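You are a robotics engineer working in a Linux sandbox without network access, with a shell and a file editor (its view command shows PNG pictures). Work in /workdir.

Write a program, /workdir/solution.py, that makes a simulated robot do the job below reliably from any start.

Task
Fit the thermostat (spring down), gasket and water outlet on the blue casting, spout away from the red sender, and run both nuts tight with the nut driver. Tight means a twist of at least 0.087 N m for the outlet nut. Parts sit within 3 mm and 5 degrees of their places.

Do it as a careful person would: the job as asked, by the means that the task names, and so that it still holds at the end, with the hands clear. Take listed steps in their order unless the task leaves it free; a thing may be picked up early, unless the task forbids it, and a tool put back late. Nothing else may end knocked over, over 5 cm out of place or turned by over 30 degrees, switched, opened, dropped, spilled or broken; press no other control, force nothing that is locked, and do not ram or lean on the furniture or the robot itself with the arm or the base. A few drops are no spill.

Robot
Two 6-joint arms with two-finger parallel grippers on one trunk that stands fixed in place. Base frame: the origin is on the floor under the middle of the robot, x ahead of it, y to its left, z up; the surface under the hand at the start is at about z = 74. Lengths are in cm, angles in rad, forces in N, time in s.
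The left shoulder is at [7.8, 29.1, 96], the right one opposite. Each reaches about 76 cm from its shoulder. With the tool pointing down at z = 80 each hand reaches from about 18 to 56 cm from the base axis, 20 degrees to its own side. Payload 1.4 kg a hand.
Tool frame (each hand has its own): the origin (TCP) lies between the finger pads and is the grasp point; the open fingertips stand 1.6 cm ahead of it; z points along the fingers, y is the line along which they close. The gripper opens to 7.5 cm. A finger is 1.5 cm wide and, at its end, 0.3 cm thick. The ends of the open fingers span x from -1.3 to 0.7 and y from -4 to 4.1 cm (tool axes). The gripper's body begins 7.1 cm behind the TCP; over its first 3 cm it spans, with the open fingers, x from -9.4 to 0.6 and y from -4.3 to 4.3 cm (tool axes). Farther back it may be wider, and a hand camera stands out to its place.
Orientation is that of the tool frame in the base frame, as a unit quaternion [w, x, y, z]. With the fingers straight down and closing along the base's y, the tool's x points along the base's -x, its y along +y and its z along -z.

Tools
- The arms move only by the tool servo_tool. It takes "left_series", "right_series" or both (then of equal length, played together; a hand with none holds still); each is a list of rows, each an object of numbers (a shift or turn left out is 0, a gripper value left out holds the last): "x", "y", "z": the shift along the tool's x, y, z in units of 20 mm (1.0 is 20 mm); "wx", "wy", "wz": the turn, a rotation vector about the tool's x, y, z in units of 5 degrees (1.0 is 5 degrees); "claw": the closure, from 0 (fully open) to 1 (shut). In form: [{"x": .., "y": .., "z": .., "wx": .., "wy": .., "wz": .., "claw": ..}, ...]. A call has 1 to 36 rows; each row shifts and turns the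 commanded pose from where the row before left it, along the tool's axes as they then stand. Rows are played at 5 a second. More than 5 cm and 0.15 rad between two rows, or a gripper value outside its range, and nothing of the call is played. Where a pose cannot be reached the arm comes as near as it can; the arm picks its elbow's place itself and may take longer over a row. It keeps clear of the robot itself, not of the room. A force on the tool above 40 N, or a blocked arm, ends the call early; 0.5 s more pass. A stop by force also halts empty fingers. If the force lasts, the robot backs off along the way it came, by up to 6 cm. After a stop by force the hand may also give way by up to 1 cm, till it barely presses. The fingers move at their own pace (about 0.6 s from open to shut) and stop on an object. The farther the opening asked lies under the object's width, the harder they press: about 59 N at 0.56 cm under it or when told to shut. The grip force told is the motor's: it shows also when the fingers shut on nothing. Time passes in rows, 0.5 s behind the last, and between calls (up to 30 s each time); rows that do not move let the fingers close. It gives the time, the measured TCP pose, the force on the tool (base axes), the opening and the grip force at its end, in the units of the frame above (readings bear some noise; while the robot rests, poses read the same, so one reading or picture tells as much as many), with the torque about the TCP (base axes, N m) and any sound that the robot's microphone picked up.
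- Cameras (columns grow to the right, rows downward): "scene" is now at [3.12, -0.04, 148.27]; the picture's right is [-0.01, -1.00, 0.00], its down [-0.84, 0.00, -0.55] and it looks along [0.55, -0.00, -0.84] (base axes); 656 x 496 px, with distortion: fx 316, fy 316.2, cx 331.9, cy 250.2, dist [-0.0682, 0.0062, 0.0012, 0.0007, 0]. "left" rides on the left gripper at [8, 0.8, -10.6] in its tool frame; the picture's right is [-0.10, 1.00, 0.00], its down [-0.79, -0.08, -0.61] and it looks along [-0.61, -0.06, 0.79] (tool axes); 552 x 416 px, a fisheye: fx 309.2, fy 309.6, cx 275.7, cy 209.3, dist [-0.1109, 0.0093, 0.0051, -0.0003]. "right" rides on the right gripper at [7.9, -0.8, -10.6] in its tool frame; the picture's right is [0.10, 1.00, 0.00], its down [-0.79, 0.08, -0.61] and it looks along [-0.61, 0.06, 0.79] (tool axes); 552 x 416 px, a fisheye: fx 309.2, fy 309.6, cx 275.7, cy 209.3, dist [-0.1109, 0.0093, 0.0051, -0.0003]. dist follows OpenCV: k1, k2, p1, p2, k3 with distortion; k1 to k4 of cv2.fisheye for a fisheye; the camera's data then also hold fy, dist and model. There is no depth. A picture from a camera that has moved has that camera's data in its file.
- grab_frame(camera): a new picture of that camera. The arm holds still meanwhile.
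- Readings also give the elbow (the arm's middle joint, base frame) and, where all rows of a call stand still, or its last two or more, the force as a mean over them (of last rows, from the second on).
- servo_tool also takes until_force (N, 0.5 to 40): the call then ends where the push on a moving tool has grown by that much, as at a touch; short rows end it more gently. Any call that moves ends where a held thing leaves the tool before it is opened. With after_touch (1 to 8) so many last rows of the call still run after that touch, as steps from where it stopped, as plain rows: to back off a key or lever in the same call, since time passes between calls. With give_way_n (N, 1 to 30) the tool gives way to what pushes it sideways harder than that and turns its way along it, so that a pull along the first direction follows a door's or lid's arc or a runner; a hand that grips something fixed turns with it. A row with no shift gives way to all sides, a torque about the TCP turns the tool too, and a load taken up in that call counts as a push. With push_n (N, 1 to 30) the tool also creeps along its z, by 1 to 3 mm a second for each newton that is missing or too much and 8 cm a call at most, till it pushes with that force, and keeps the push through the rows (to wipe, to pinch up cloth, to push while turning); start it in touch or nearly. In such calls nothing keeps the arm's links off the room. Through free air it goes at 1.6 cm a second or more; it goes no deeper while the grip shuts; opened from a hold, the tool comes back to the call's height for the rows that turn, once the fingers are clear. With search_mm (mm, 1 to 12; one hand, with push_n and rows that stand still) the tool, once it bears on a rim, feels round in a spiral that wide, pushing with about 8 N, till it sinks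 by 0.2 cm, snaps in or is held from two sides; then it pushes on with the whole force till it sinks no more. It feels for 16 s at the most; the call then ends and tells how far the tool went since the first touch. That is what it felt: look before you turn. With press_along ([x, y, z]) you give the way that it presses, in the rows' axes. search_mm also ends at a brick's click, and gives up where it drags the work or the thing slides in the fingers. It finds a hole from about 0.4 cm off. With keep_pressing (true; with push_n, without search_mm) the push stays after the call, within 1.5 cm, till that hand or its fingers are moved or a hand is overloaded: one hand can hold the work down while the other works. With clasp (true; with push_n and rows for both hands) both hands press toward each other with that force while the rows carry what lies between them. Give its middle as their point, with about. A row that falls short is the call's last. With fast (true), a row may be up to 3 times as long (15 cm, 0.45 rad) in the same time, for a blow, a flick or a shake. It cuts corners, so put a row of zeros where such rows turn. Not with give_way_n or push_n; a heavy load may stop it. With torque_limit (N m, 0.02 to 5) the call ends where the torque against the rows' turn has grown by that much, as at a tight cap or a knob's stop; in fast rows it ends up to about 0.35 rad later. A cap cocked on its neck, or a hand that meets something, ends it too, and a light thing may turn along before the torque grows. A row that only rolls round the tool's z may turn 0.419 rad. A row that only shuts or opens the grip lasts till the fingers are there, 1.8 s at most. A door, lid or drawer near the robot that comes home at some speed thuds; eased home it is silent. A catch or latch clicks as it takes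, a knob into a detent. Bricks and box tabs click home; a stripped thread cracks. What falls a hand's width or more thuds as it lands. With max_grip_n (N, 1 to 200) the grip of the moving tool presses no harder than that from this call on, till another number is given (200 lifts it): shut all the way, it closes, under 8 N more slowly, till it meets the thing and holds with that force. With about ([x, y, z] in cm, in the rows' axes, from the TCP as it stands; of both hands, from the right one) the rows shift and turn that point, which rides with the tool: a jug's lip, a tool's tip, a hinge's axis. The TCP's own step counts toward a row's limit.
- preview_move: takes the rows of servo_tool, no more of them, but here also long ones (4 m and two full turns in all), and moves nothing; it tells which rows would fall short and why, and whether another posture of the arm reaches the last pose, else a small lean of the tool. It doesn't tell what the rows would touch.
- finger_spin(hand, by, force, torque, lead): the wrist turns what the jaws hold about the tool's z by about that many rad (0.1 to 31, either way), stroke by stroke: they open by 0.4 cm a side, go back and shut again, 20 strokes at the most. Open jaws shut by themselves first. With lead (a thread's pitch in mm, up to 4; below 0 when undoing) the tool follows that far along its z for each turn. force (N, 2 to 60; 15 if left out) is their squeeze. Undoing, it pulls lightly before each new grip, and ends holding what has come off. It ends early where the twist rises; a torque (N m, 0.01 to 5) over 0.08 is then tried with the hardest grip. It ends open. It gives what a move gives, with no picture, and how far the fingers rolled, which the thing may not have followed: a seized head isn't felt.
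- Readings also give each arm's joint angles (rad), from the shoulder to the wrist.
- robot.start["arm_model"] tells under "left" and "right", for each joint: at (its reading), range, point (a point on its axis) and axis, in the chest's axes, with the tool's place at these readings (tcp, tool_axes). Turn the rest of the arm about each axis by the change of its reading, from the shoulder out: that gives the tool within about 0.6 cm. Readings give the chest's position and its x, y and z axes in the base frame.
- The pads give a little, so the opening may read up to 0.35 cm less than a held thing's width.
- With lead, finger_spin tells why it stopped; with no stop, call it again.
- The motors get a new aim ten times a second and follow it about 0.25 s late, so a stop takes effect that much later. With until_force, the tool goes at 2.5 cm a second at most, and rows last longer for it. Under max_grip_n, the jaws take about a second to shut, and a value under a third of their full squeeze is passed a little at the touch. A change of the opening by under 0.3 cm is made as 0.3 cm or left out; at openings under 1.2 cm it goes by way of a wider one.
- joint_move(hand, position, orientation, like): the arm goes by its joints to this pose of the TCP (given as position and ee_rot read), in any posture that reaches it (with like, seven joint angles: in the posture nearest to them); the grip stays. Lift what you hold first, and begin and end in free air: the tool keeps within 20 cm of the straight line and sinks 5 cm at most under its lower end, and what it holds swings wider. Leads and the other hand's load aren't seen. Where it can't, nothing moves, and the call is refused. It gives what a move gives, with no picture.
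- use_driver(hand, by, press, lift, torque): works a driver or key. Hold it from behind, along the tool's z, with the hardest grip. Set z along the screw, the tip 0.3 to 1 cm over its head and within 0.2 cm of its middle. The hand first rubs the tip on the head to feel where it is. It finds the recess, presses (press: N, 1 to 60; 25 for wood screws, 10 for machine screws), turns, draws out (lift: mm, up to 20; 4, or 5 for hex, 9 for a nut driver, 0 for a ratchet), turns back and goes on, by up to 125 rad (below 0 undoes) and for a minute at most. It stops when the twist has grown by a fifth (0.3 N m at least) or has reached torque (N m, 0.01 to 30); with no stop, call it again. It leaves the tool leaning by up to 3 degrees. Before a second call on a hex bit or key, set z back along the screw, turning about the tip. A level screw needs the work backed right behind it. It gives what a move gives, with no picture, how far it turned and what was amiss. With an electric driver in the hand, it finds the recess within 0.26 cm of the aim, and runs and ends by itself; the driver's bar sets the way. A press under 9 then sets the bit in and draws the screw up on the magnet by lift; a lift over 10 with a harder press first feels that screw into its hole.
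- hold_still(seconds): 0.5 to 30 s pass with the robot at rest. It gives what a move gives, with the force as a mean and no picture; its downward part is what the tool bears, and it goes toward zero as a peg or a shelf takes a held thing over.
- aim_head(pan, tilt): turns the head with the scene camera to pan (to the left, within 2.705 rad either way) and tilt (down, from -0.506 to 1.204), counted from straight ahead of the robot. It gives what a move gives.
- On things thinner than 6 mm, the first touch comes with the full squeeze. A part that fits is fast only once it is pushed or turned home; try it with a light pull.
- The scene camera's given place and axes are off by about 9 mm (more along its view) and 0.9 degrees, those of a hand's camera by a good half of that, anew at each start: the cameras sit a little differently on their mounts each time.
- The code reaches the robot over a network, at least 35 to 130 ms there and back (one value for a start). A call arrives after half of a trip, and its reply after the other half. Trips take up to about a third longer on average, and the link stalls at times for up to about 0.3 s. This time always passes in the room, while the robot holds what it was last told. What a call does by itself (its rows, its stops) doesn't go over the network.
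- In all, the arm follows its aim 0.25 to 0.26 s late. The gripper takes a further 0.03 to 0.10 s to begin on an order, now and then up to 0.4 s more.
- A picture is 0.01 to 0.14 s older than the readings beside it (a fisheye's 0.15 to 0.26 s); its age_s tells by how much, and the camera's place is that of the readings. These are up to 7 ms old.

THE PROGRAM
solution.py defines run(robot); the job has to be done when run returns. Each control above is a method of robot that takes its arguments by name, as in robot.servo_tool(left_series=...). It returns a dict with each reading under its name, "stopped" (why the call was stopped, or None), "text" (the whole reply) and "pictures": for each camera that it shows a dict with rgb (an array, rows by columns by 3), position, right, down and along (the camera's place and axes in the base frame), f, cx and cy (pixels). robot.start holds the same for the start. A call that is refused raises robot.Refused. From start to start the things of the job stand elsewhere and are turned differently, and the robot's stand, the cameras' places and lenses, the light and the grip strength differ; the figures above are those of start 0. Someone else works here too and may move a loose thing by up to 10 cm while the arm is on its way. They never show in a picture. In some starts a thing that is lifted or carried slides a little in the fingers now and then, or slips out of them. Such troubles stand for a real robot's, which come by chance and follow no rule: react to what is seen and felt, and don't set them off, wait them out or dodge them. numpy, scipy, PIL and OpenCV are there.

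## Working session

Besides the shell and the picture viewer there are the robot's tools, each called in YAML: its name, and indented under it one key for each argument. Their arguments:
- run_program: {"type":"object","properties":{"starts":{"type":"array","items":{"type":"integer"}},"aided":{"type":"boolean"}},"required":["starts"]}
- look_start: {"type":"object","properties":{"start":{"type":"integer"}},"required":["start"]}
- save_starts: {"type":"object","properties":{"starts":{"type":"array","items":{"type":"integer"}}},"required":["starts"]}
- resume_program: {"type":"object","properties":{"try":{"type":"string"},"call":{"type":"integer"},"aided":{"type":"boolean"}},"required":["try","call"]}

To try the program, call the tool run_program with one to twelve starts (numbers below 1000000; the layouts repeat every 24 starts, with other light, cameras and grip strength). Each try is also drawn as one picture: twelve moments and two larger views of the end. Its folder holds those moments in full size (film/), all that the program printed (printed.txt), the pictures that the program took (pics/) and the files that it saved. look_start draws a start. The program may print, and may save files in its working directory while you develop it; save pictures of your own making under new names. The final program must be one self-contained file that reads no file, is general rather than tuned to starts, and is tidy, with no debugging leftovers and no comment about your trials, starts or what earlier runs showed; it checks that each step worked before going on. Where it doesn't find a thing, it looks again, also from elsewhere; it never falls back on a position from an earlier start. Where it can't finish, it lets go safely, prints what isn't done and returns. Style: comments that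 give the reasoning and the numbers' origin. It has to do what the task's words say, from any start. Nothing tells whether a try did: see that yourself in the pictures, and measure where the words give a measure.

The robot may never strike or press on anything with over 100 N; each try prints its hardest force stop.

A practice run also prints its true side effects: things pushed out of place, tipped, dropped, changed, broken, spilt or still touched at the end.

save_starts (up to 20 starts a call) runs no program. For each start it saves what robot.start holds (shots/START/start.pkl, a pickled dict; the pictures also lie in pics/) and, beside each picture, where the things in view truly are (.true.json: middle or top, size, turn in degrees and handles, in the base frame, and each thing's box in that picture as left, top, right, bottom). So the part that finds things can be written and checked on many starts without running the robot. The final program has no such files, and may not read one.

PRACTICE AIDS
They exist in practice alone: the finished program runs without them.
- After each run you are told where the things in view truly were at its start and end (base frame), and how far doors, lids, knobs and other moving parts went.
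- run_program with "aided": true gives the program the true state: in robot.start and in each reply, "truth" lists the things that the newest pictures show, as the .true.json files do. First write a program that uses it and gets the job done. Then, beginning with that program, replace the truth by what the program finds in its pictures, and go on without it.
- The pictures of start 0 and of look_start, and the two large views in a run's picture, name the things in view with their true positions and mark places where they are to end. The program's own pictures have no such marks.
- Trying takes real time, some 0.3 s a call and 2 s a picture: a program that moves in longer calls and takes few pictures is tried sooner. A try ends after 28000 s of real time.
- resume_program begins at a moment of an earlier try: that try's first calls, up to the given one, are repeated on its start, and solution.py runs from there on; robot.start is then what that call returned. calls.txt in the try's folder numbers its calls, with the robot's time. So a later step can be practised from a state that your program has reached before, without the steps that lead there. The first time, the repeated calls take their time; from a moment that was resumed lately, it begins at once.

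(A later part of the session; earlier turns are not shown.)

```bash
cd /workdir && cat models.src src/40_estimate.py src/50_hand.py
```

```text
# ---------------------------------------------------------------- the things of the job
# All sizes are in cm and were measured by fitting these outlines to close pictures. The board's frame has
# its origin in the middle of the casting's face, x away from the red sender and y along the two studs.

TABLE, BOARD_TOP = -7.0, -5.5
FACE = 74 - TABLE          # the face's height in the base frame: the table is at about 74
STUD_Y, STUD_TOP = 4.6, 1.55
GASKET_THICK, FLANGE_THICK, NUT_HIGH = 0.15, 0.7, 0.88
HOLDER = np.array([-3.5, -29.0, -2.5])
SEAT = -0.2


def lozenge(z):
    return np.vstack([ring(3.7, z, 48), ring(1.2, z) + STUD_Y * Y, ring(1.2, z) - STUD_Y * Y])


def lozenge_line(z):
    points = lozenge(z)
    return points[ConvexHull(points[:, :2]).vertices]


def pillow(x, y, low, high, r):
    """A box with rounded edges."""
    ball = lathe([(r * np.cos(a), r * np.sin(a)) for a in np.radians([-90, -50, -15, 15, 50, 90])], 8, np.pi / 8)
    return (box((r - x, x - r), (r - y, y - r), (low + r, high - r))[:, None] + ball).reshape(-1, 3)


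def make_board():
    s = Shape(0.3).solid(box((-10, 20), (-34, 34), (TABLE, BOARD_TOP)), WOOD, True, 0.8)
    s.line(box((-9.55, -7.9), (-8.5, 8.5), [BOARD_TOP])[[0, 2, 3, 1]], Z, DARK)             # the label
    for side in (-1, 1):                                                                  # cleats, rails, pegs
        s.solid(box((side * 4.6, side * 5.75), (-5.6, 5.6), (BOARD_TOP, -4.9)), BROWN, True)
        s.solid(box((-2.7, 2.7), (side * 8.1, side * 9.27), (BOARD_TOP, -4.9)), BROWN, True)
        s.solid(box((2.5, 10.5), (22 + side * 2.15, 22 + side * 2.65), (BOARD_TOP, -4.7)), BROWN, True)
        s.solid(lathe([(0.3, BOARD_TOP), (0.3, -5.0)], 8) + [-4.7, -17.5 + 2.5 * side, 0])
    for middle, half, hole in ((np.array([-3.5, 19, -2.7]), 2.6, 1.9), (HOLDER, 2.0, 0.86)):  # two blocks with holes
        s.solid(box((-half, half), (-half, half), (BOARD_TOP - middle[2], 0)) + middle, BROWN, True)
        s.line(ring(hole) + middle, Z, ANY)
    return s


def make_casting(bare):
    s = Shape(0.2).solid(pillow(4.5, 8.0, BOARD_TOP, -4.35, 0.3), BLUE, step=0.3)
    s.solid(pillow(3.9, 6.87, BOARD_TOP, -3.0, 0.5), ANY, step=0.3)
    for profile, n, paint in (([(0.95, 3.5), (0.95, 4.6)], 6, BRASS), ([(0.7, 4.6), (0.7, 5.85)], 16, RED)):
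        s.solid(apply(turn(Y, -np.pi / 2), lathe(profile, n, np.pi / 6)) - 2.0 * Z, paint)  # the sender
    s.solid(apply(turn(X, -np.pi / 2), lathe([(0.8, 5.6), (0.8, 9.9)], 16)) - 2.05 * Z, BRASS)
    s.solid(np.vstack([lozenge(-3.2), lozenge(0)]), ANY, True)
    if bare:
        s.line(ring(2.8, 0, 48), Z, BLUE).line(ring(1.85, SEAT, 48), Z, ANY)
    for side in (-1, 1):
        s.solid(lathe([(0.29, 0), (0.28, 1.47), (0.2, STUD_TOP)], 12) + side * STUD_Y * Y, ANY, step=0.1)
    return s


def make_thermostat():
    """The origin is in the underside of the flange; the spring hangs below."""
    s = Shape(0.1).solid(lathe([(1.27, -2.2), (1.27, 0)]), ANY)
    s.solid(lathe([(0.5, -2.5), (1.8, 0)]))
    s.solid(lathe([(2.66, 0), (2.69, 0.14)], 48), BRASS)
    s.solid(lathe([(1.55, 0.14), (1.55, 1.06)], 32), ANY, True)
    return s.solid(lathe([(1.0, 1.06), (0.5, 1.8)], 8))


def make_gasket():
    s = Shape(0.12)
    for part in np.array_split(np.arange(48), 8):
        a = np.r_[part, part[-1] + 1] * np.pi / 24
        rays = np.c_[np.cos(a), np.sin(a), 0 * a]
        planes = ConvexHull(lozenge(0)[:, :2]).equations
        outer = 1 / (rays[:, :2] @ planes[:, :2].T / -planes[:, 2]).max(1)
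        flat = np.vstack([rays * 2.55, rays * outer[:, None] * 0.97])
        s.solid(np.vstack([flat + 0.05 * Z, flat + 0.1 * Z]))
    s.line(lozenge_line(GASKET_THICK / 2), Z, GREEN).line(ring(2.36, GASKET_THICK / 2, 48), Z, GREEN, flip=True)
    for side in (-1, 1):
        s.line(ring(0.33, GASKET_THICK / 2, 16) + side * STUD_Y * Y, Z, GREEN, flip=True)
    return s


def make_outlet():
    """The origin is in the underside of the flange; the spout points along x."""
    s = Shape(0.15).solid(np.vstack([lozenge(0), lozenge(FLANGE_THICK)]), GREY, True)
    for side in (-1, 1):
        s.line(ring(0.35, FLANGE_THICK, 16) + side * STUD_Y * Y, Z, ANY)
    s.solid(lathe([(2.61, FLANGE_THICK), (2.61, 2.45), (2.36, 3.2), (1.9, 3.6), (1.0, 3.95)], 32), ANY)
    spout = shift(0.8, 0, 3.55) @ turn(Y, 1.08)
    s.solid(apply(spout, lathe([(1.47, 0), (1.47, 5.5)])), GREY)
    return s.solid(apply(spout, lathe([(1.47, 4.75), (1.63, 5.08), (1.47, 5.54)])), GREY)


def make_nut():
    """The origin is in its middle; two flats face along y."""
    s = Shape(0.06).solid(lathe([(0.585, -NUT_HIGH / 2), (0.585, NUT_HIGH / 2)], 6), BRASS, True)
    return s.line(ring(0.32, NUT_HIGH / 2, 16), Z, ANY).line(ring(0.32, -NUT_HIGH / 2, 16), -Z, ANY)


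def make_driver():
    """The origin is in the mouth of the socket; two flats of the handle face along y."""
    s = Shape(0.12).solid(lathe([(«0.75», 0), («0.75», «1.86»), (0.44, «2.22»)]), ANY)
    s.solid(lathe([(0.44, 2.0), (0.44, 4.1)], 12), ANY)
    return s.solid(lathe([(0.96, 4.02), (1.71, 4.86), (1.71, 9.34), (1.23, 9.8)], 6), BRASS)


# A finger is a wedge with a flat front at x = 0.72: its thickness and its rear edge along the tool's z.
FINGER_Z = np.array([1.6, 0.6, -0.4, -1.4, -2.4, -3.4, -4.4, -5.4, -6.2])
FINGER_THICK = np.array([«0.28», «0.4», «0.56», «0.75», «1.16», «1.57», «1.99», «2.4», «2.49»])
FINGER_BACK = np.array([«-0.75», «-1.43», «-2.23», «-2.86», «-3.5», «-4.17», «-4.88», -6.1, -8.0])


def make_fingers(opening):
    """Both fingers in the tool's frame. Only the edges that the hand's own camera sees well are noted."""
    s = Shape(0.1)
    for side in (-1, 1):
        outer = np.c_[np.full(9, 0.72), side * (opening / 2 + FINGER_THICK), FINGER_Z]
        inner = np.c_[np.full(9, 0.72), np.full(9, side * (opening / 2 + «0.08»)), FINGER_Z]
        rear = np.c_[FINGER_BACK, inner[:, 1], FINGER_Z]
        for part in (slice(0, 4), slice(3, 9)):
            s.solid(np.vstack([outer[part], inner[part], rear[part], rear[part] + side * 0.2 * Y]))
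        for line in (outer, rear[:7], np.array([inner[0], rear[0]]), np.array([outer[0], inner[0]])):
            s.line(line, unit([0.6, 0, -0.8]), ANY, closed=False)
    return s


def make_palm():
    return Shape().solid(box((-9.4, 0.9), (-6.5, 6.5), (-10.0, -6.3)))


BOARD, CASTING, BARE_CASTING = make_board(), make_casting(False), make_casting(True)
THERMOSTAT, GASKET, OUTLET, NUT, DRIVER = make_thermostat(), make_gasket(), make_outlet(), make_nut(), make_driver()
PALM = make_palm()
BARE_WOOD = box(np.arange(-7, 19), np.arange(-32, 33, 2), [BOARD_TOP + 0.05])


# ---------------------------------------------------------------- where a hand truly is

class Estimate:
    """A Kalman filter for the errors of one arm, in the board's frame.

    The motors' readings miss the true hand by degrees. The errors are: a fixed offset in each joint, a slack in each
    joint that changes as it moves, the camera's seat on the hand, and where the arm's foot stands."""

    OFFSET, SLACK, SEAT, FOOT = (slice(6 * i, 6 * i + 6) for i in range(4))
    PLAY = np.array([0.12, 0.15, 0.2, 0.3, 0.3, 0.3]) * DEG

    def __init__(self, arm, mount, board):
        self.arm, self.nominal_mount = arm, mount
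        self.foot = inv(board) @ frame(arm.root)
        self.x = np.zeros(24)
        spread = np.r_[np.array([1, 1.2, 1.5, 2.5, 2.5, 2.5]) * DEG, self.PLAY, [0.45] * 3, [0.5 * DEG] * 3,
                       1.5, 1.5, 0.4, 0.15 * DEG, 0.15 * DEG, DEG]
        self.cov = np.diag(spread ** 2)

    def base(self, x=None):
        x = self.x if x is None else x
        return self.foot @ screw(x[self.FOOT]) @ frame(-self.arm.root)

    def tool(self, q, x=None):
        x = self.x if x is None else x
        return self.base(x) @ self.arm.forward(q + x[self.OFFSET] + x[self.SLACK])

    def mount(self, x=None):
        return self.nominal_mount @ screw((self.x if x is None else x)[self.SEAT])

    def angles(self, poses):
        """The readings at which the tool truly has these poses."""
        return self.arm.inverse(inv(self.base()) @ poses) - self.x[self.OFFSET] - self.x[self.SLACK]

    def moved(self, change):
        """The slack is forgotten as the joints move."""
        keep = np.ones(24)
        keep[self.SLACK] = np.exp(-(abs(change) + 0.3 * abs(change).max()) / 0.3)
        self.x *= keep
        self.cov *= np.outer(keep, keep)
        self.cov[self.SLACK, self.SLACK] += np.diag(self.PLAY ** 2 * (1 - keep[self.SLACK] ** 2))

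    def rates(self, relative):
        back = inv(relative(self.x))
        return np.stack([unscrew(back @ relative(self.x + 1e-5 * d)) * 1e5 for d in np.eye(24)], 1)

    def learn(self, relative, measure, noise):
        """relative(x) is a shape's pose as the camera would see it; measure(prior) gives a Fit about that, or None."""
        rates, before = self.rates(relative), relative(self.x)
        prior = rates @ self.cov @ rates.T + covariance(noise)
        fit = measure(prior)
        if fit is not None:
            gain = self.cov @ rates.T @ np.linalg.inv(prior)
            found = before @ screw(fit.x)
            # The first corrections are large, so a second step takes up what the linear one leaves.
            self.x += gain @ fit.x
            self.x += gain @ unscrew(inv(relative(self.x)) @ found) * (np.linalg.norm(fit.x[:3]) > 0.5)
            self.cov -= gain @ (prior - fit.cov) @ gain.T
        return fit


# ---------------------------------------------------------------- a hand

WIDEST = 7.5
STIFFNESS = np.array([300, 290, 280, 16, 28, 15])      # N m per rad, from each joint's lag under a known load


def hand_balls(opening):
    """Balls (x, y, z, radius; tool frame) that cover the hand; the radii include a margin, the least at the tips."""
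    zs = np.array([1.6, 1.1, 0.6, 0.1, -0.4, -1.4, -2.4, -3.4, -4.4, -5.4, -6.4])
    thick, back = np.interp(-zs, -FINGER_Z, FINGER_THICK), np.interp(-zs, -FINGER_Z, FINGER_BACK)
    balls = [[0.72 + s * (b - 0.72), side * (opening / 2 + out * t * (1 - 0.6 * s)), z, 0.06 * (1.6 - z)]
             for z, t, b in zip(zs, thick, back) for side in (-1, 1) for s in (0, 0.5, 1) for out in (0, 1)]
    balls += [[x, y, -8.3, 2.2] for x in (-8, -4.4, -0.8) for y in (-3.5, 0, 3.5)]      # palm
    balls += [[-4.4, 0, z, 5.0] for z in (-13, -17, -21)]                               # wrist
    balls += [[x, 0, -12, 1.8] for x in (2, 4, 6)] + [[9, 0, -11.8, 3.3]]               # camera on its stalk
    return np.array(balls)


def pinch(point, heading, lean, depth):
    """The tool's pose with its fingertips `depth` below a point that lies midway across the pads."""
    x, z = np.r_[0.72, 0.72, FINGER_BACK[:6]], np.r_[-6, 1.6, FINGER_Z[:6]]
    ahead, up = z * np.sin(lean) - x * np.cos(lean), -x * np.sin(lean) - z * np.cos(lean)
    low = up.argmin()
    level = up[low] + depth
    middle = (np.interp(level, up[low::-1], ahead[low::-1]) + np.interp(level, up[low:], ahead[low:])) / 2
    return frame(point) @ turn(Z, heading) @ shift(-middle, 0, -level) @ turn(Y, -lean) @ DOWN


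def raised(t, height):
    return shift(0, 0, height) @ t


def eased(n):
    """Shares of a way for n rows that start and stop softly."""
    return (1 - np.cos(np.arange(1, n + 1) * np.pi / n)) / 2


class Hand:
    """One arm. Poses are those of the true tool in the board's frame, unless they are called read or sent."""

    def __init__(self, robot, side):
        self.robot, self.side = robot, side
        self.arm = Linkage(robot.start['arm_model'][side], robot.start['chest position'])
        self.estimate = self.q = self.held = self.grip = None
        self.take(robot.start)
        self.sent = self.read
        self.mount = inv(self.read) @ View(robot.start['pictures'][side]).told
        outward = np.sign(self.arm.root[1])
        self.rest = self.arm.inverse(tool_pose([25, 42 * outward, 98], 0.5 * outward, 0))
        self.finger_looks = 0

    @property
    def pose(self):
        return self.estimate.tool(self.q)

    @property
    def load(self):
        """The pose of the thing held."""
        return self.pose @ self.grip

    def note(self, read):
        q = self.arm.inverse(read)
        if np.isfinite(q).all():
            if self.estimate:
                self.estimate.moved(q - self.q)
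            self.read, self.q = read, q

    def take(self, reply):
        w, x, y, z = reply[self.side + '_ee_rot']
        self.note(frame(reply[self.side + '_position'], Rotation.from_quat([x, y, z, w]).as_matrix()))
        self.opening = reply[self.side + '_opening']
        self.force, self.torque = np.array(reply[self.side + '_ft_force']), np.array(reply[self.side + '_torque'])
        self.reply = reply

    # -- moving

    def play(self, sent, openings=None, **options):
        """Send poses as rows. If the robot stops them early, that is a failure."""
        rows = []
        for pose, opening in zip(sent, np.broadcast_to(np.array(openings), len(sent))):
            start = self.sent
            n = int(max(np.divide(gap(start, pose), [4.5, 0.14]))) + 1       # a row may take 5 cm and 0.15 rad
            for k in range(n):
                step = unscrew(inv(self.sent) @ blend(start, pose, (k + 1) / n))
                rows.append(dict(zip(('x', 'y', 'z', 'wx', 'wy', 'wz'), np.r_[step[:3] / 2, step[3:] / (5 * DEG)].tolist())))
                if opening is not None:
                    rows[-1]['claw'] = float(np.clip(1 - opening / WIDEST, 0, 1))
                self.sent = self.sent @ screw(step)
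        for i in range(0, len(rows), 36):
            self.take(self.robot.servo_tool(**{self.side + '_series': rows[i:i + 36]}, **options))
            stopped = self.reply['stopped']
            if stopped:
                self.anchor()
                raise Failed(f'the {self.side} arm was stopped: {stopped}')

    def anchor(self):
        """Rows count from the robot's own aim, which is unknown after a stop. A joint move on the spot resets it."""
        self.sent = self.read
        try:
            self.take(self.robot.joint_move(hand=self.side, position=self.reply[self.side + '_position'],
                                            orientation=self.reply[self.side + '_ee_rot']))
        except self.robot.Refused:
            pass

    def commands(self, poses, force=None):
        """What to send for these poses. A force (N) is exerted through the origin of the thing held."""
        angles = self.estimate.angles(np.array(poses))
        if self.arm.room(angles).min() < 0:
            raise Failed(f'a pose is out of the {self.side} arm\'s reach')
        if force is not None:
            # The joints are springs, the wrist's much softer than the others: just aiming below a surface would
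            # shove sideways as hard as down. So each joint is led by its own share of the load.
            for q in angles:
                tips = np.array([(self.estimate.tool(q + d) @ self.grip)[:3, 3] for d in np.eye(7, 6) * 1e-5])
                q += (tips[:6] - tips[6]) * 1e3 @ force / STIFFNESS
        return [self.arm.forward(q) for q in angles]

    def swing(self, waypoints, opening=None):
        """Go through joint angles at up to 20 cm and 0.7 rad a second."""
        sent, here = [], self.arm.inverse(self.sent)
        for there in waypoints:
            for n in range(2, 200):
                leg = [self.arm.forward(here + s * (there - here)) for s in np.r_[0, eased(n)]]
                if (np.array([gap(a, b) for a, b in zip(leg, leg[1:])]) < [4.0, 0.14]).all():
                    break
            sent, here = sent + leg[1:], there
        self.play(sent + sent[-1:], opening)

    def line(self, target, speed=6.0, opening=None):
        """Go straight to a pose at up to `speed` cm a second."""
        start, end = self.sent, self.commands([target])[0]
        distance, angle = gap(start, end)
        n = int(np.ceil(max(1, 8 * distance / speed, 12 * angle)))
        self.play([blend(start, end, s) for s in eased(n)] + [end], opening)

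    def guide(self, *legs):
        """Lead the thing held through legs of (its pose, the force it is to exert there, rows to get there)."""
        sent = [self.sent]
        for pose, force, rows in legs:
            start, end = sent[-1], self.commands([pose @ inv(self.grip)], force)[0]
            sent += [blend(start, end, (k + 1) / rows) for k in range(rows)]
        self.play(sent[1:] + sent[-1:])

    def settle(self, target, within=0.04, tries=4):
        """Friction leaves the arm 1 to 2 mm short of its aim: aim beyond by what is missing."""
        want = self.commands([target])[0]
        for _ in range(tries):
            distance, angle = gap(self.read, want)
            if distance < within and angle < 10 * within * DEG + DEG or distance > 1.0:
                break
            self.play([self.sent @ screw(0.8 * unscrew(inv(self.read) @ want))] * 2)

    def jaws(self, opening, squeeze=200):
        self.play([self.sent] * 5, opening, max_grip_n=squeeze)

    # -- seeing

    def camera(self, x=None):
        return self.estimate.tool(self.q, x) @ self.estimate.mount(x)

    def see_fingers(self, view):
        """The fingers' outline tells how the camera sits on the hand, which is off by up to a centimetre."""
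        fingers = make_fingers(self.opening)
        view.pose = self.estimate.mount()

        def measure(prior):
            start = None
            if not self.finger_looks:
                light = cv2.GaussianBlur(np.log(view.rgb.mean(2) + 10), (0, 0), 1)
                slope = np.hypot(cv2.Sobel(light, -1, 1, 0), cv2.Sobel(light, -1, 0, 1)).clip(0, 0.8)
                shifts = np.stack(np.meshgrid(*[np.arange(-1.44, 1.45, 0.08)] * 3), -1).reshape(-1, 1, 3)
                score = sample(cv2.GaussianBlur(slope, (0, 0), 1), view.pixels(fingers.edges[::5, :3] + shifts)).mean(1)
                start = np.r_[shifts[score.argmax(), 0], 0, 0, 0]
            fit = fit_edges(fingers, np.eye(4), [view], prior, start=start, widest=2 if self.finger_looks else 4)
            return fit if fit.share > 0.6 else None

        if self.estimate.learn(lambda x: inv(self.estimate.mount(x)), measure, [0.03] * 3 + [0.003] * 3):
            self.finger_looks += 1

    def look(self, scenery, others):
        """Take a picture and correct the estimate by where the scenery shows in it."""
        view = View(self.robot.grab_frame(camera=self.side)['pictures'][self.side])
        self.note(view.told @ inv(self.mount))
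        if not self.held and self.opening > 4 and self.finger_looks < 8:
            self.see_fingers(view)
        view.screen = (make_fingers(self.opening) + PALM).placed(inv(self.estimate.mount()))
        view.pose = self.camera()
        view.whiten(BARE_WOOD[~(CASTING + others).hides(BARE_WOOD, view.eye)])

        def measure(prior):
            # What is near the fingers counts most: errors of the lens then shift both alike.
            tip = self.pose[:3, 3]
            fit = locate(scenery, np.eye(4), [view], prior, others,
                         lambda e: 1 / (0.6 + (np.linalg.norm(e[:, :3] - tip, axis=1) / 20) ** 2))
            return fit if fit.share > 0.5 and fit.count > 80 else None

        view.fit = self.estimate.learn(lambda x: inv(self.camera(x)), measure, [0.01] * 3 + [0.0005] * 3)
        view.pose = self.camera()
        return view
```

```bash
cd /workdir && cat src/55_things.py src/60_bench.py
```

```text
# ---------------------------------------------------------------- loose things

def degrees(*args):
    return np.arange(*args) * DEG


def spun(t, step):
    return np.array([t @ turn(Z, a) for a in degrees(0, 360, step)])


def spread_out(poses, balls):
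    return np.einsum('nij,bj->nbi', poses[:, :3, :3], balls[:, :3]) + poses[:, None, :3, 3]


def pinches(point, depth, headings, leans):
    return [pinch(point, heading, lean, depth) for heading in headings for lean in leans]


def over_board(point):
    """How far inside the board's edge a point is."""
    return min(15 - abs(point[0] - 5), 34 - abs(point[1]))


def upright(pose):
    return frame(pose[:3, 3]) @ turn(Z, yaw_of(pose))


def spread(pose, across, up, tilt, spin):
    """A covariance in a thing's own frame, from spreads along and about the board's axes."""
    rot = np.kron(np.eye(2), pose[:3, :3])
    return rot.T @ np.diag(np.square([across, across, up, tilt, tilt, spin])) @ rot


class Thing:
    """A loose thing: how it looks, how it can lie and how it can be held.

    middle, size: the middle and about the least width of its patch of paint
    rests: the ways it can lie, as (tilt, the direction in its own frame that it has fallen to, headings to try)
    twins: turns in its own frame that leave it the same
    width, room: the jaws' opening on it, and how much more to come in; squeeze: their force"""

    def __init__(self, name, shape, paint, middle, size, rests, twins, width, room, squeeze):
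        self.name, self.shape, self.paint, self.middle, self.size = name, shape, paint, np.array(middle, float), size
        self.twins, self.width, self.open, self.squeeze = np.array(twins), width, width + room, squeeze
        self.corners = np.vstack([solid[3] for solid in shape.solids])
        self.rests = [self.laid(turn(Z, a * DEG) @ turn(Y, tilt * DEG) @ turn(Z, -towards * DEG))
                      for tilt, towards, headings in rests for a in headings]
        few = self.corners[np.unique(np.round(self.corners / 0.7), axis=0, return_index=True)[1]]
        self.balls = np.c_[few, np.zeros(len(few))]
        self.grasps, self.penalty = np.zeros((0, 4, 4)), np.zeros(0)
        self.pose = self.home = None
        self.views = []
        self.fitted = False

    def laid(self, pose):
        return raised(pose, -apply(pose, self.corners)[:, 2].min())

    def allow(self, grasps, penalty=0.0):
        """Add grasps (tool poses in its own frame), save those in which the open hand would be inside it."""
        grasps, balls = np.array(grasps), hand_balls(self.open)
        grasps = grasps[(self.shape.clearance(spread_out(grasps, balls)) - balls[:, 3]).min(1) > 0]
        self.grasps = np.concatenate([self.grasps, grasps])
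        self.penalty = np.r_[self.penalty, np.full(len(grasps), penalty)]
        return self

    def like(self, pose, other):
        """Of the poses that look the same as this one, the nearest to another."""
        twins = pose @ self.twins
        return twins[np.einsum('nij,ij->n', twins[:, :3, :3], other[:3, :3]).argmax()]

    def guesses(self, view, others):
        """Resting poses, with scores, on the patches of its paint for which nothing known accounts."""
        found = []
        for uv in view.patches(self.paint, self.size, others):
            for rest in self.rests:
                for level, side in ((TABLE, -1), (BOARD_TOP, 1)):
                    middle = apply(rest, self.middle)
                    place = view.on_level(uv, level + middle[2])[0] - middle
                    if side * over_board(place) > -0.5 * self.size:
                        found.append(sweep(self.shape, frame(place) @ rest, view, self.paint, 0.7 * self.size))
        return found


MAKESHIFT = 3.0      # the penalty of a grasp that only serves to lay a thing down better


def make_nut_thing():
    nut = Thing('nut', NUT, BRASS, [0, 0, 0], 0.5, [(0, 0, (0, 20, 40)), (90, 90, range(0, 180, 30))],
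                [*spun(np.eye(4), 60), *spun(turn(X, np.pi), 60)], 1.0, 1.1, 30)
    # Next to the board's edge there is only room for fingers that are set back or come at an angle to the flats;
    # the closing pads then turn the nut square.
    for askew in (0, -20, 20):
        for back in (0, 0.3, 0.55):
            grasps = [g for a in degrees(askew, 360 + askew, 60)
                      for g in pinches(apply(turn(Z, a), [-back, 0, 0]), 0.3, [a], degrees(0, 41, 8))]
            nut.allow(grasps, MAKESHIFT if back > 0.4 else 2 * back + 0.03 * abs(askew))
    # A nut on its side is taken across its corners.
    lying = turn(Y, np.pi / 2) @ turn(Z, -np.pi / 2)
    for back in (0, 0.3, 0.55):
        nut.allow([twin @ inv(lying) @ g for twin in nut.twins
                   for g in pinches([-back, 0, 0], 0.35, [0], degrees(-16, 41, 8))], MAKESHIFT + 2 * back)
    return nut


def make_things():
    same, every = np.eye(4), range(0, 360, 20)
    thermostat = Thing('thermostat', THERMOSTAT, BRASS, [0, 0, 0], 2.0, [(0, 0, [0]), (56, 0, every), (146, 0, every)],
                       spun(same, 15), 3.1, 1.6, 40)
    thermostat.allow(pinches([0, 0, 0.72], 0.45, degrees(0, 360, 15), degrees(-45, 61, 7.5)))
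    # The gasket is taken by its wall, between the rails that it lies on, and lightly.
    gasket = Thing('gasket', GASKET, GREEN, [0, 0, 0], 3.0, [(0, 0, range(0, 180, 15))], spun(same, 180), 1.35, 1.0, 8)
    for a in np.r_[degrees(-20, 21, 10), degrees(160, 201, 10)]:
        gasket.allow(pinches(apply(turn(Z, a), [3.02, 0, 0.08]), 0.45, [a - 90 * DEG, a + 90 * DEG], degrees(0, 51, 7.5)))
    gasket.home = shift(6.5, 22, -4.7)
    outlet = Thing('outlet', OUTLET, GREY, [0.8, 0, 2.0], 3.6, [(0, 0, range(0, 360, 15))], [same], 5.2, 1.6, 200)
    outlet.allow(pinches([0, 0, 2.0], 0.95, degrees(0, 360, 10), degrees(0, 61, 7.5)))
    driver = Thing('nut driver', DRIVER, BRASS, [0, 0, 7.0], 2.4, [(90, 90, every)], spun(same, 60), 2.85, 1.8, 200)
    driver.allow(pinches([0, 0, 7.4], 2.0, degrees(0, 360, 60), degrees(10, 66, 5)))
    driver.home = frame([*HOLDER[:2], BOARD_TOP])
    return [thermostat, gasket, outlet, driver, make_nut_thing(), make_nut_thing()]


# ---------------------------------------------------------------- the bench: where things are, and getting about

# Places that the hand cameras are pointed at to see the whole bench; the later ones only when something is missing.
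SURVEY = [(-9, 4), (-9, 21), (6, 6), (-9, -4), (-9, -21), (7, -16)]
OUTSKIRTS = [(10, -4), (8, 22), (8, -27), (-19, 12), (-19, -12), (-12, 34), (-12, -34)]
# Long moves stay above the tallest loose thing, since any of them may have been moved.
LOOSE_ZONE = Shape().solid(box((-30, 21), (-45, 45), (TABLE, 3.2)))


class Bench:
    """Both hands, where everything is, and moving among it."""

    def __init__(self, robot):
        self.robot = robot
        self.hands = [Hand(robot, 'left'), Hand(robot, 'right')]
        self.things = make_things()
        self.thermostat, self.gasket, self.outlet, self.driver, *self.nuts = self.things
        self.room = Shape()

    def other(self, hand):
        return self.hands[hand is self.hands[0]]

    def loose(self, but=()):
        for hand in self.hands:
            if hand.held:
                hand.held.pose = hand.load
        return sum((t.shape.placed(t.pose) for t in self.things if t.pose is not None and not t.fitted and t not in but), Shape())

    def scenery(self):
        """What stays put: the cameras find their own place by it."""
        fitted = [t.shape.placed(t.pose) for t in self.things if t.fitted]
        return sum(fitted, BOARD + (CASTING if fitted else BARE_CASTING))

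    def all_but(self, *things):
        rest = [t.shape.placed(t.pose) for t in self.things if t.fitted and t not in things]
        return sum(rest, self.loose(things) + BOARD + CASTING)

    # -- finding things

    def find_board(self):
        """Find the board by the blue casting in the head's picture, and start the arms' estimates from it."""
        for hand in self.hands:
            hand.swing([hand.rest])
        for pan, tilt in ((0, 1.0), (0.4, 0.9), (-0.4, 0.9), (0, 1.15)):
            self.robot.aim_head(pan=pan, tilt=tilt)
            view = View(self.robot.grab_frame(camera='scene')['pictures']['scene'])
            _, _, stats, middles = cv2.connectedComponentsWithStats((view.paint(BLUE, 2.0) > 0.5).astype(np.uint8))
            found = []
            for pixels, uv in zip(stats[1:, 4], middles[1:]):
                p = view.on_level(uv, FACE - 2.5)[0]
                # From the head the casting covers about 150 square cm.
                if 40 < pixels * (np.linalg.norm(p - view.eye) / view.focal[0]) ** 2 < 400 and np.hypot(*p[:2]) < 80:
                    for yaw in (0, -0.3, 0.3):
                        guess = shift(p[0] + 1.5, p[1], FACE) @ turn(Z, yaw)
                        guess = guess @ screw(search_paint(self.scenery(), guess, [view], [2, 2, 0.3, 0.01, 0.01, 0.12])[0])
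                        found.append(fit_edges(self.scenery(), guess, [view], [1, 1, 1, 0.02, 0.02, 0.03], widest=3))
            best = max(found, key=lambda fit: fit.merit, default=None)
            if best and best.merit > 0.5:
                break
        else:
            raise Failed('the blue casting was not found')
        # The head's view is least sure along its own direction, so slide along that to the known height.
        place = view.on_level(view.pixels(best.pose[:3, 3]), FACE)[0]
        board = frame((place + [*best.pose[:2, 3], FACE]) / 2) @ turn(Z, yaw_of(best.pose))
        for hand in self.hands:
            hand.estimate = Estimate(hand.arm, hand.mount, board)
        # The table, the instruction leaflet behind the board, and the robot's own beam.
        self.room = Shape().solid(box((-60, 60), (-90, 90), (TABLE - 9, TABLE))).solid(box((20.7, 40), (-23, 23), (TABLE, 25)))
        self.room += Shape().solid(box((0, 17), (-45, 45), (74, 93))).placed(inv(board))

    def look(self, hand):
        return hand.look(self.scenery(), self.loose())

    def look_at(self, hand, point, distance=17.0):
        """Go to where a point shows just short of the fingertips, and take a picture."""
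        towards = point - apply(hand.estimate.base(), hand.arm.root)
        aside, lean = (a.ravel() for a in np.meshgrid(degrees(-45, 46, 15), degrees(0, 61, 7.5)))
        poses = np.array([tool_pose(point, np.arctan2(towards[1], towards[0]) + a, b) @ shift(3, 0, -distance)
                          for a, b in zip(aside, lean)])
        cost = self.costs(hand, poses, WIDEST, self.room + LOOSE_ZONE, 0) + aside ** 2 + 2 * lean ** 2
        if np.isinf(cost.min()):
            return None
        self.go(hand, poses[cost.argmin()], WIDEST)
        return self.look(hand)

    def survey(self):
        views = [self.look_at(self.hands[y < 0], np.array([x, y, BOARD_TOP])) for x, y in SURVEY]
        for thing in (self.driver, self.gasket, self.thermostat, self.outlet, *self.nuts):
            self.spot(thing, [view for view in views if view and view.fit])

    def spot(self, thing, views):
        """Find a thing in new pictures, wherever it lies; says whether they show it."""
        others, before = self.all_but(thing), thing.pose
        guesses = sorted((g for view in views for g in thing.guesses(view, others)), key=lambda g: -g[0])
        guesses = [pose for score, pose in guesses[:10 if thing in self.nuts else 5] if score > 0.1]
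        fits = [fit_edges(thing.shape, g, views, spread(g, 0.1 + 0.15 * thing.size, 0.04, 0.01, 0.2), others, widest=4)
                for g in guesses + [g for g in (before, thing.home) if g is not None]]
        # Most things stand, and most stay where they were.
        best = max(fits, default=None, key=lambda fit: fit.merit + 0.03 * (abs(fit.pose[2, 2]) > 0.9)
                   + 0.1 * (before is not None and gap(fit.pose, before)[0] < 1.5))
        if best is None or best.merit < 0.55:
            thing.pose = None
            return False
        if thing not in self.nuts:
            # It may lean on something, so free its height and tilt where that fits clearly better.
            free = locate(thing.shape, best.pose, views, spread(best.pose, 0.25, 0.15, 0.08, 0.1), others, draws=3)
            best = free if free.merit > best.merit + 0.04 else best
        stayed = before is not None and gap(thing.like(best.pose, before), before)[1] < 0.6
        thing.pose = thing.like(best.pose, before) if stayed else best.pose
        return True

    def find(self, thing, near):
        """Look for a lost thing from one place after another, beginning where it was."""
        places = sorted(SURVEY + OUTSKIRTS, key=lambda p: np.linalg.norm(p - near[:2]))
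        for x, y in [near[:2]] + places:
            for hand in self.hands[::1 if y > 0 else -1]:
                view = self.look_at(hand, np.array([x, y, BOARD_TOP]))
                if view and view.fit and self.spot(thing, [view]):
                    return
                if view:
                    break
        raise Failed(f'the {thing.name} was not found')

    # -- getting about

    def clearances(self, poses, balls, obstacles):
        return (obstacles.clearance(spread_out(np.asarray(poses), balls)) - balls[:, 3]).min(1)

    def travel(self, hand, target, opening=None):
        """Swing the arm to a pose, over whatever is in the way."""
        balls = hand_balls(max(hand.opening, opening or 0))
        if hand.held:
            balls = np.vstack([balls, np.c_[apply(hand.grip, hand.held.balls[:, :3]), hand.held.balls[:, 3]]])
        obstacles = self.all_but(hand.held) + self.room

        def above(pose, height):
            """Higher up the arm reaches less far, so draw back as well where needed."""
            back = unit((apply(hand.estimate.base(), hand.arm.root) - pose[:3, 3]) * [1, 1, 0])
            angles = hand.estimate.angles(np.array([frame(s * back + height * Z) @ pose for s in np.arange(0, height + 1)]))
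            good = np.flatnonzero(hand.arm.room(angles) > 0.01)
            return [angles[good[0]]] if height > 0.5 and len(good) else []

        goal = hand.estimate.angles(target)
        if hand.arm.room(goal) < 0:
            raise Failed(f'a pose is out of the {hand.side} arm\'s reach')
        ends = np.array([hand.pose, target])
        needed = min(1.5, self.clearances(ends, balls, obstacles).min() - 0.1)
        least = np.zeros(2)
        if gap(*ends)[0] > 9:
            least = np.maximum(0, LOOSE_ZONE.solids[0][3][:, 2].max() + 1 - (spread_out(ends, balls)[..., 2] - balls[:, 3]).min(1))
        heights = sorted(((a, b) for a in (0, 4, 9, 15) for b in (0, 4, 9, 15)), key=sum)
        for a, b in [*(least + heights), *heights]:
            way = above(hand.pose, a) + above(target, b) + [goal]
            path = np.vstack([np.linspace(a, b, int(2 + 50 * abs(a - b).max())) for a, b in zip([hand.q] + way, way)])
            if self.clearances([hand.estimate.tool(q) for q in path], balls, obstacles).min() >= needed:
                return hand.swing(way, opening)
        raise Failed(f'no free way for the {hand.side} arm')

    def park(self, hand):
        if abs(hand.q - hand.rest).max() > 0.1:
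            self.travel(hand, hand.estimate.tool(hand.rest))

    def go(self, hand, target, opening=None):
        self.park(self.other(hand))
        self.travel(hand, target, opening)

    def costs(self, hand, poses, opening, obstacles, hover=3.0):
        """How awkward each tool pose is, with the way down to it; infinite where it can't be had."""
        shape, poses = poses.shape[:-2], poses.reshape(-1, 4, 4)
        cost = np.zeros(len(poses))
        for height in (0, hover):
            q = hand.estimate.angles(raised(poses, height))
            # A nearly straight elbow makes the hand's place uncertain.
            cost += np.where(hand.arm.room(q) > 0.06, 2 * np.maximum(0, 1.0 - q[:, 2] - hand.arm.bend) ** 2
                             + 0.03 * q[:, 5] ** 2 + 0.05 * q[:, 4] ** 2, np.inf)
        # Fingers that point upward or along the table are never of use.
        good = np.flatnonzero(np.isfinite(cost) & (poses[:, 2, 2] < -0.3))
        free = np.full(len(poses), -1.0)
        if len(good):
            poses, back = np.unique(poses[good].round(3), axis=0, return_inverse=True)
            balls = hand_balls(opening)
            free[good] = np.minimum(*[self.clearances(raised(poses, h), balls, obstacles) for h in (0.35, hover)])[back.ravel()]
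        return (cost + np.where(free > 0.1, 2 * np.maximum(0, 0.45 - free), np.inf)).reshape(shape)
```

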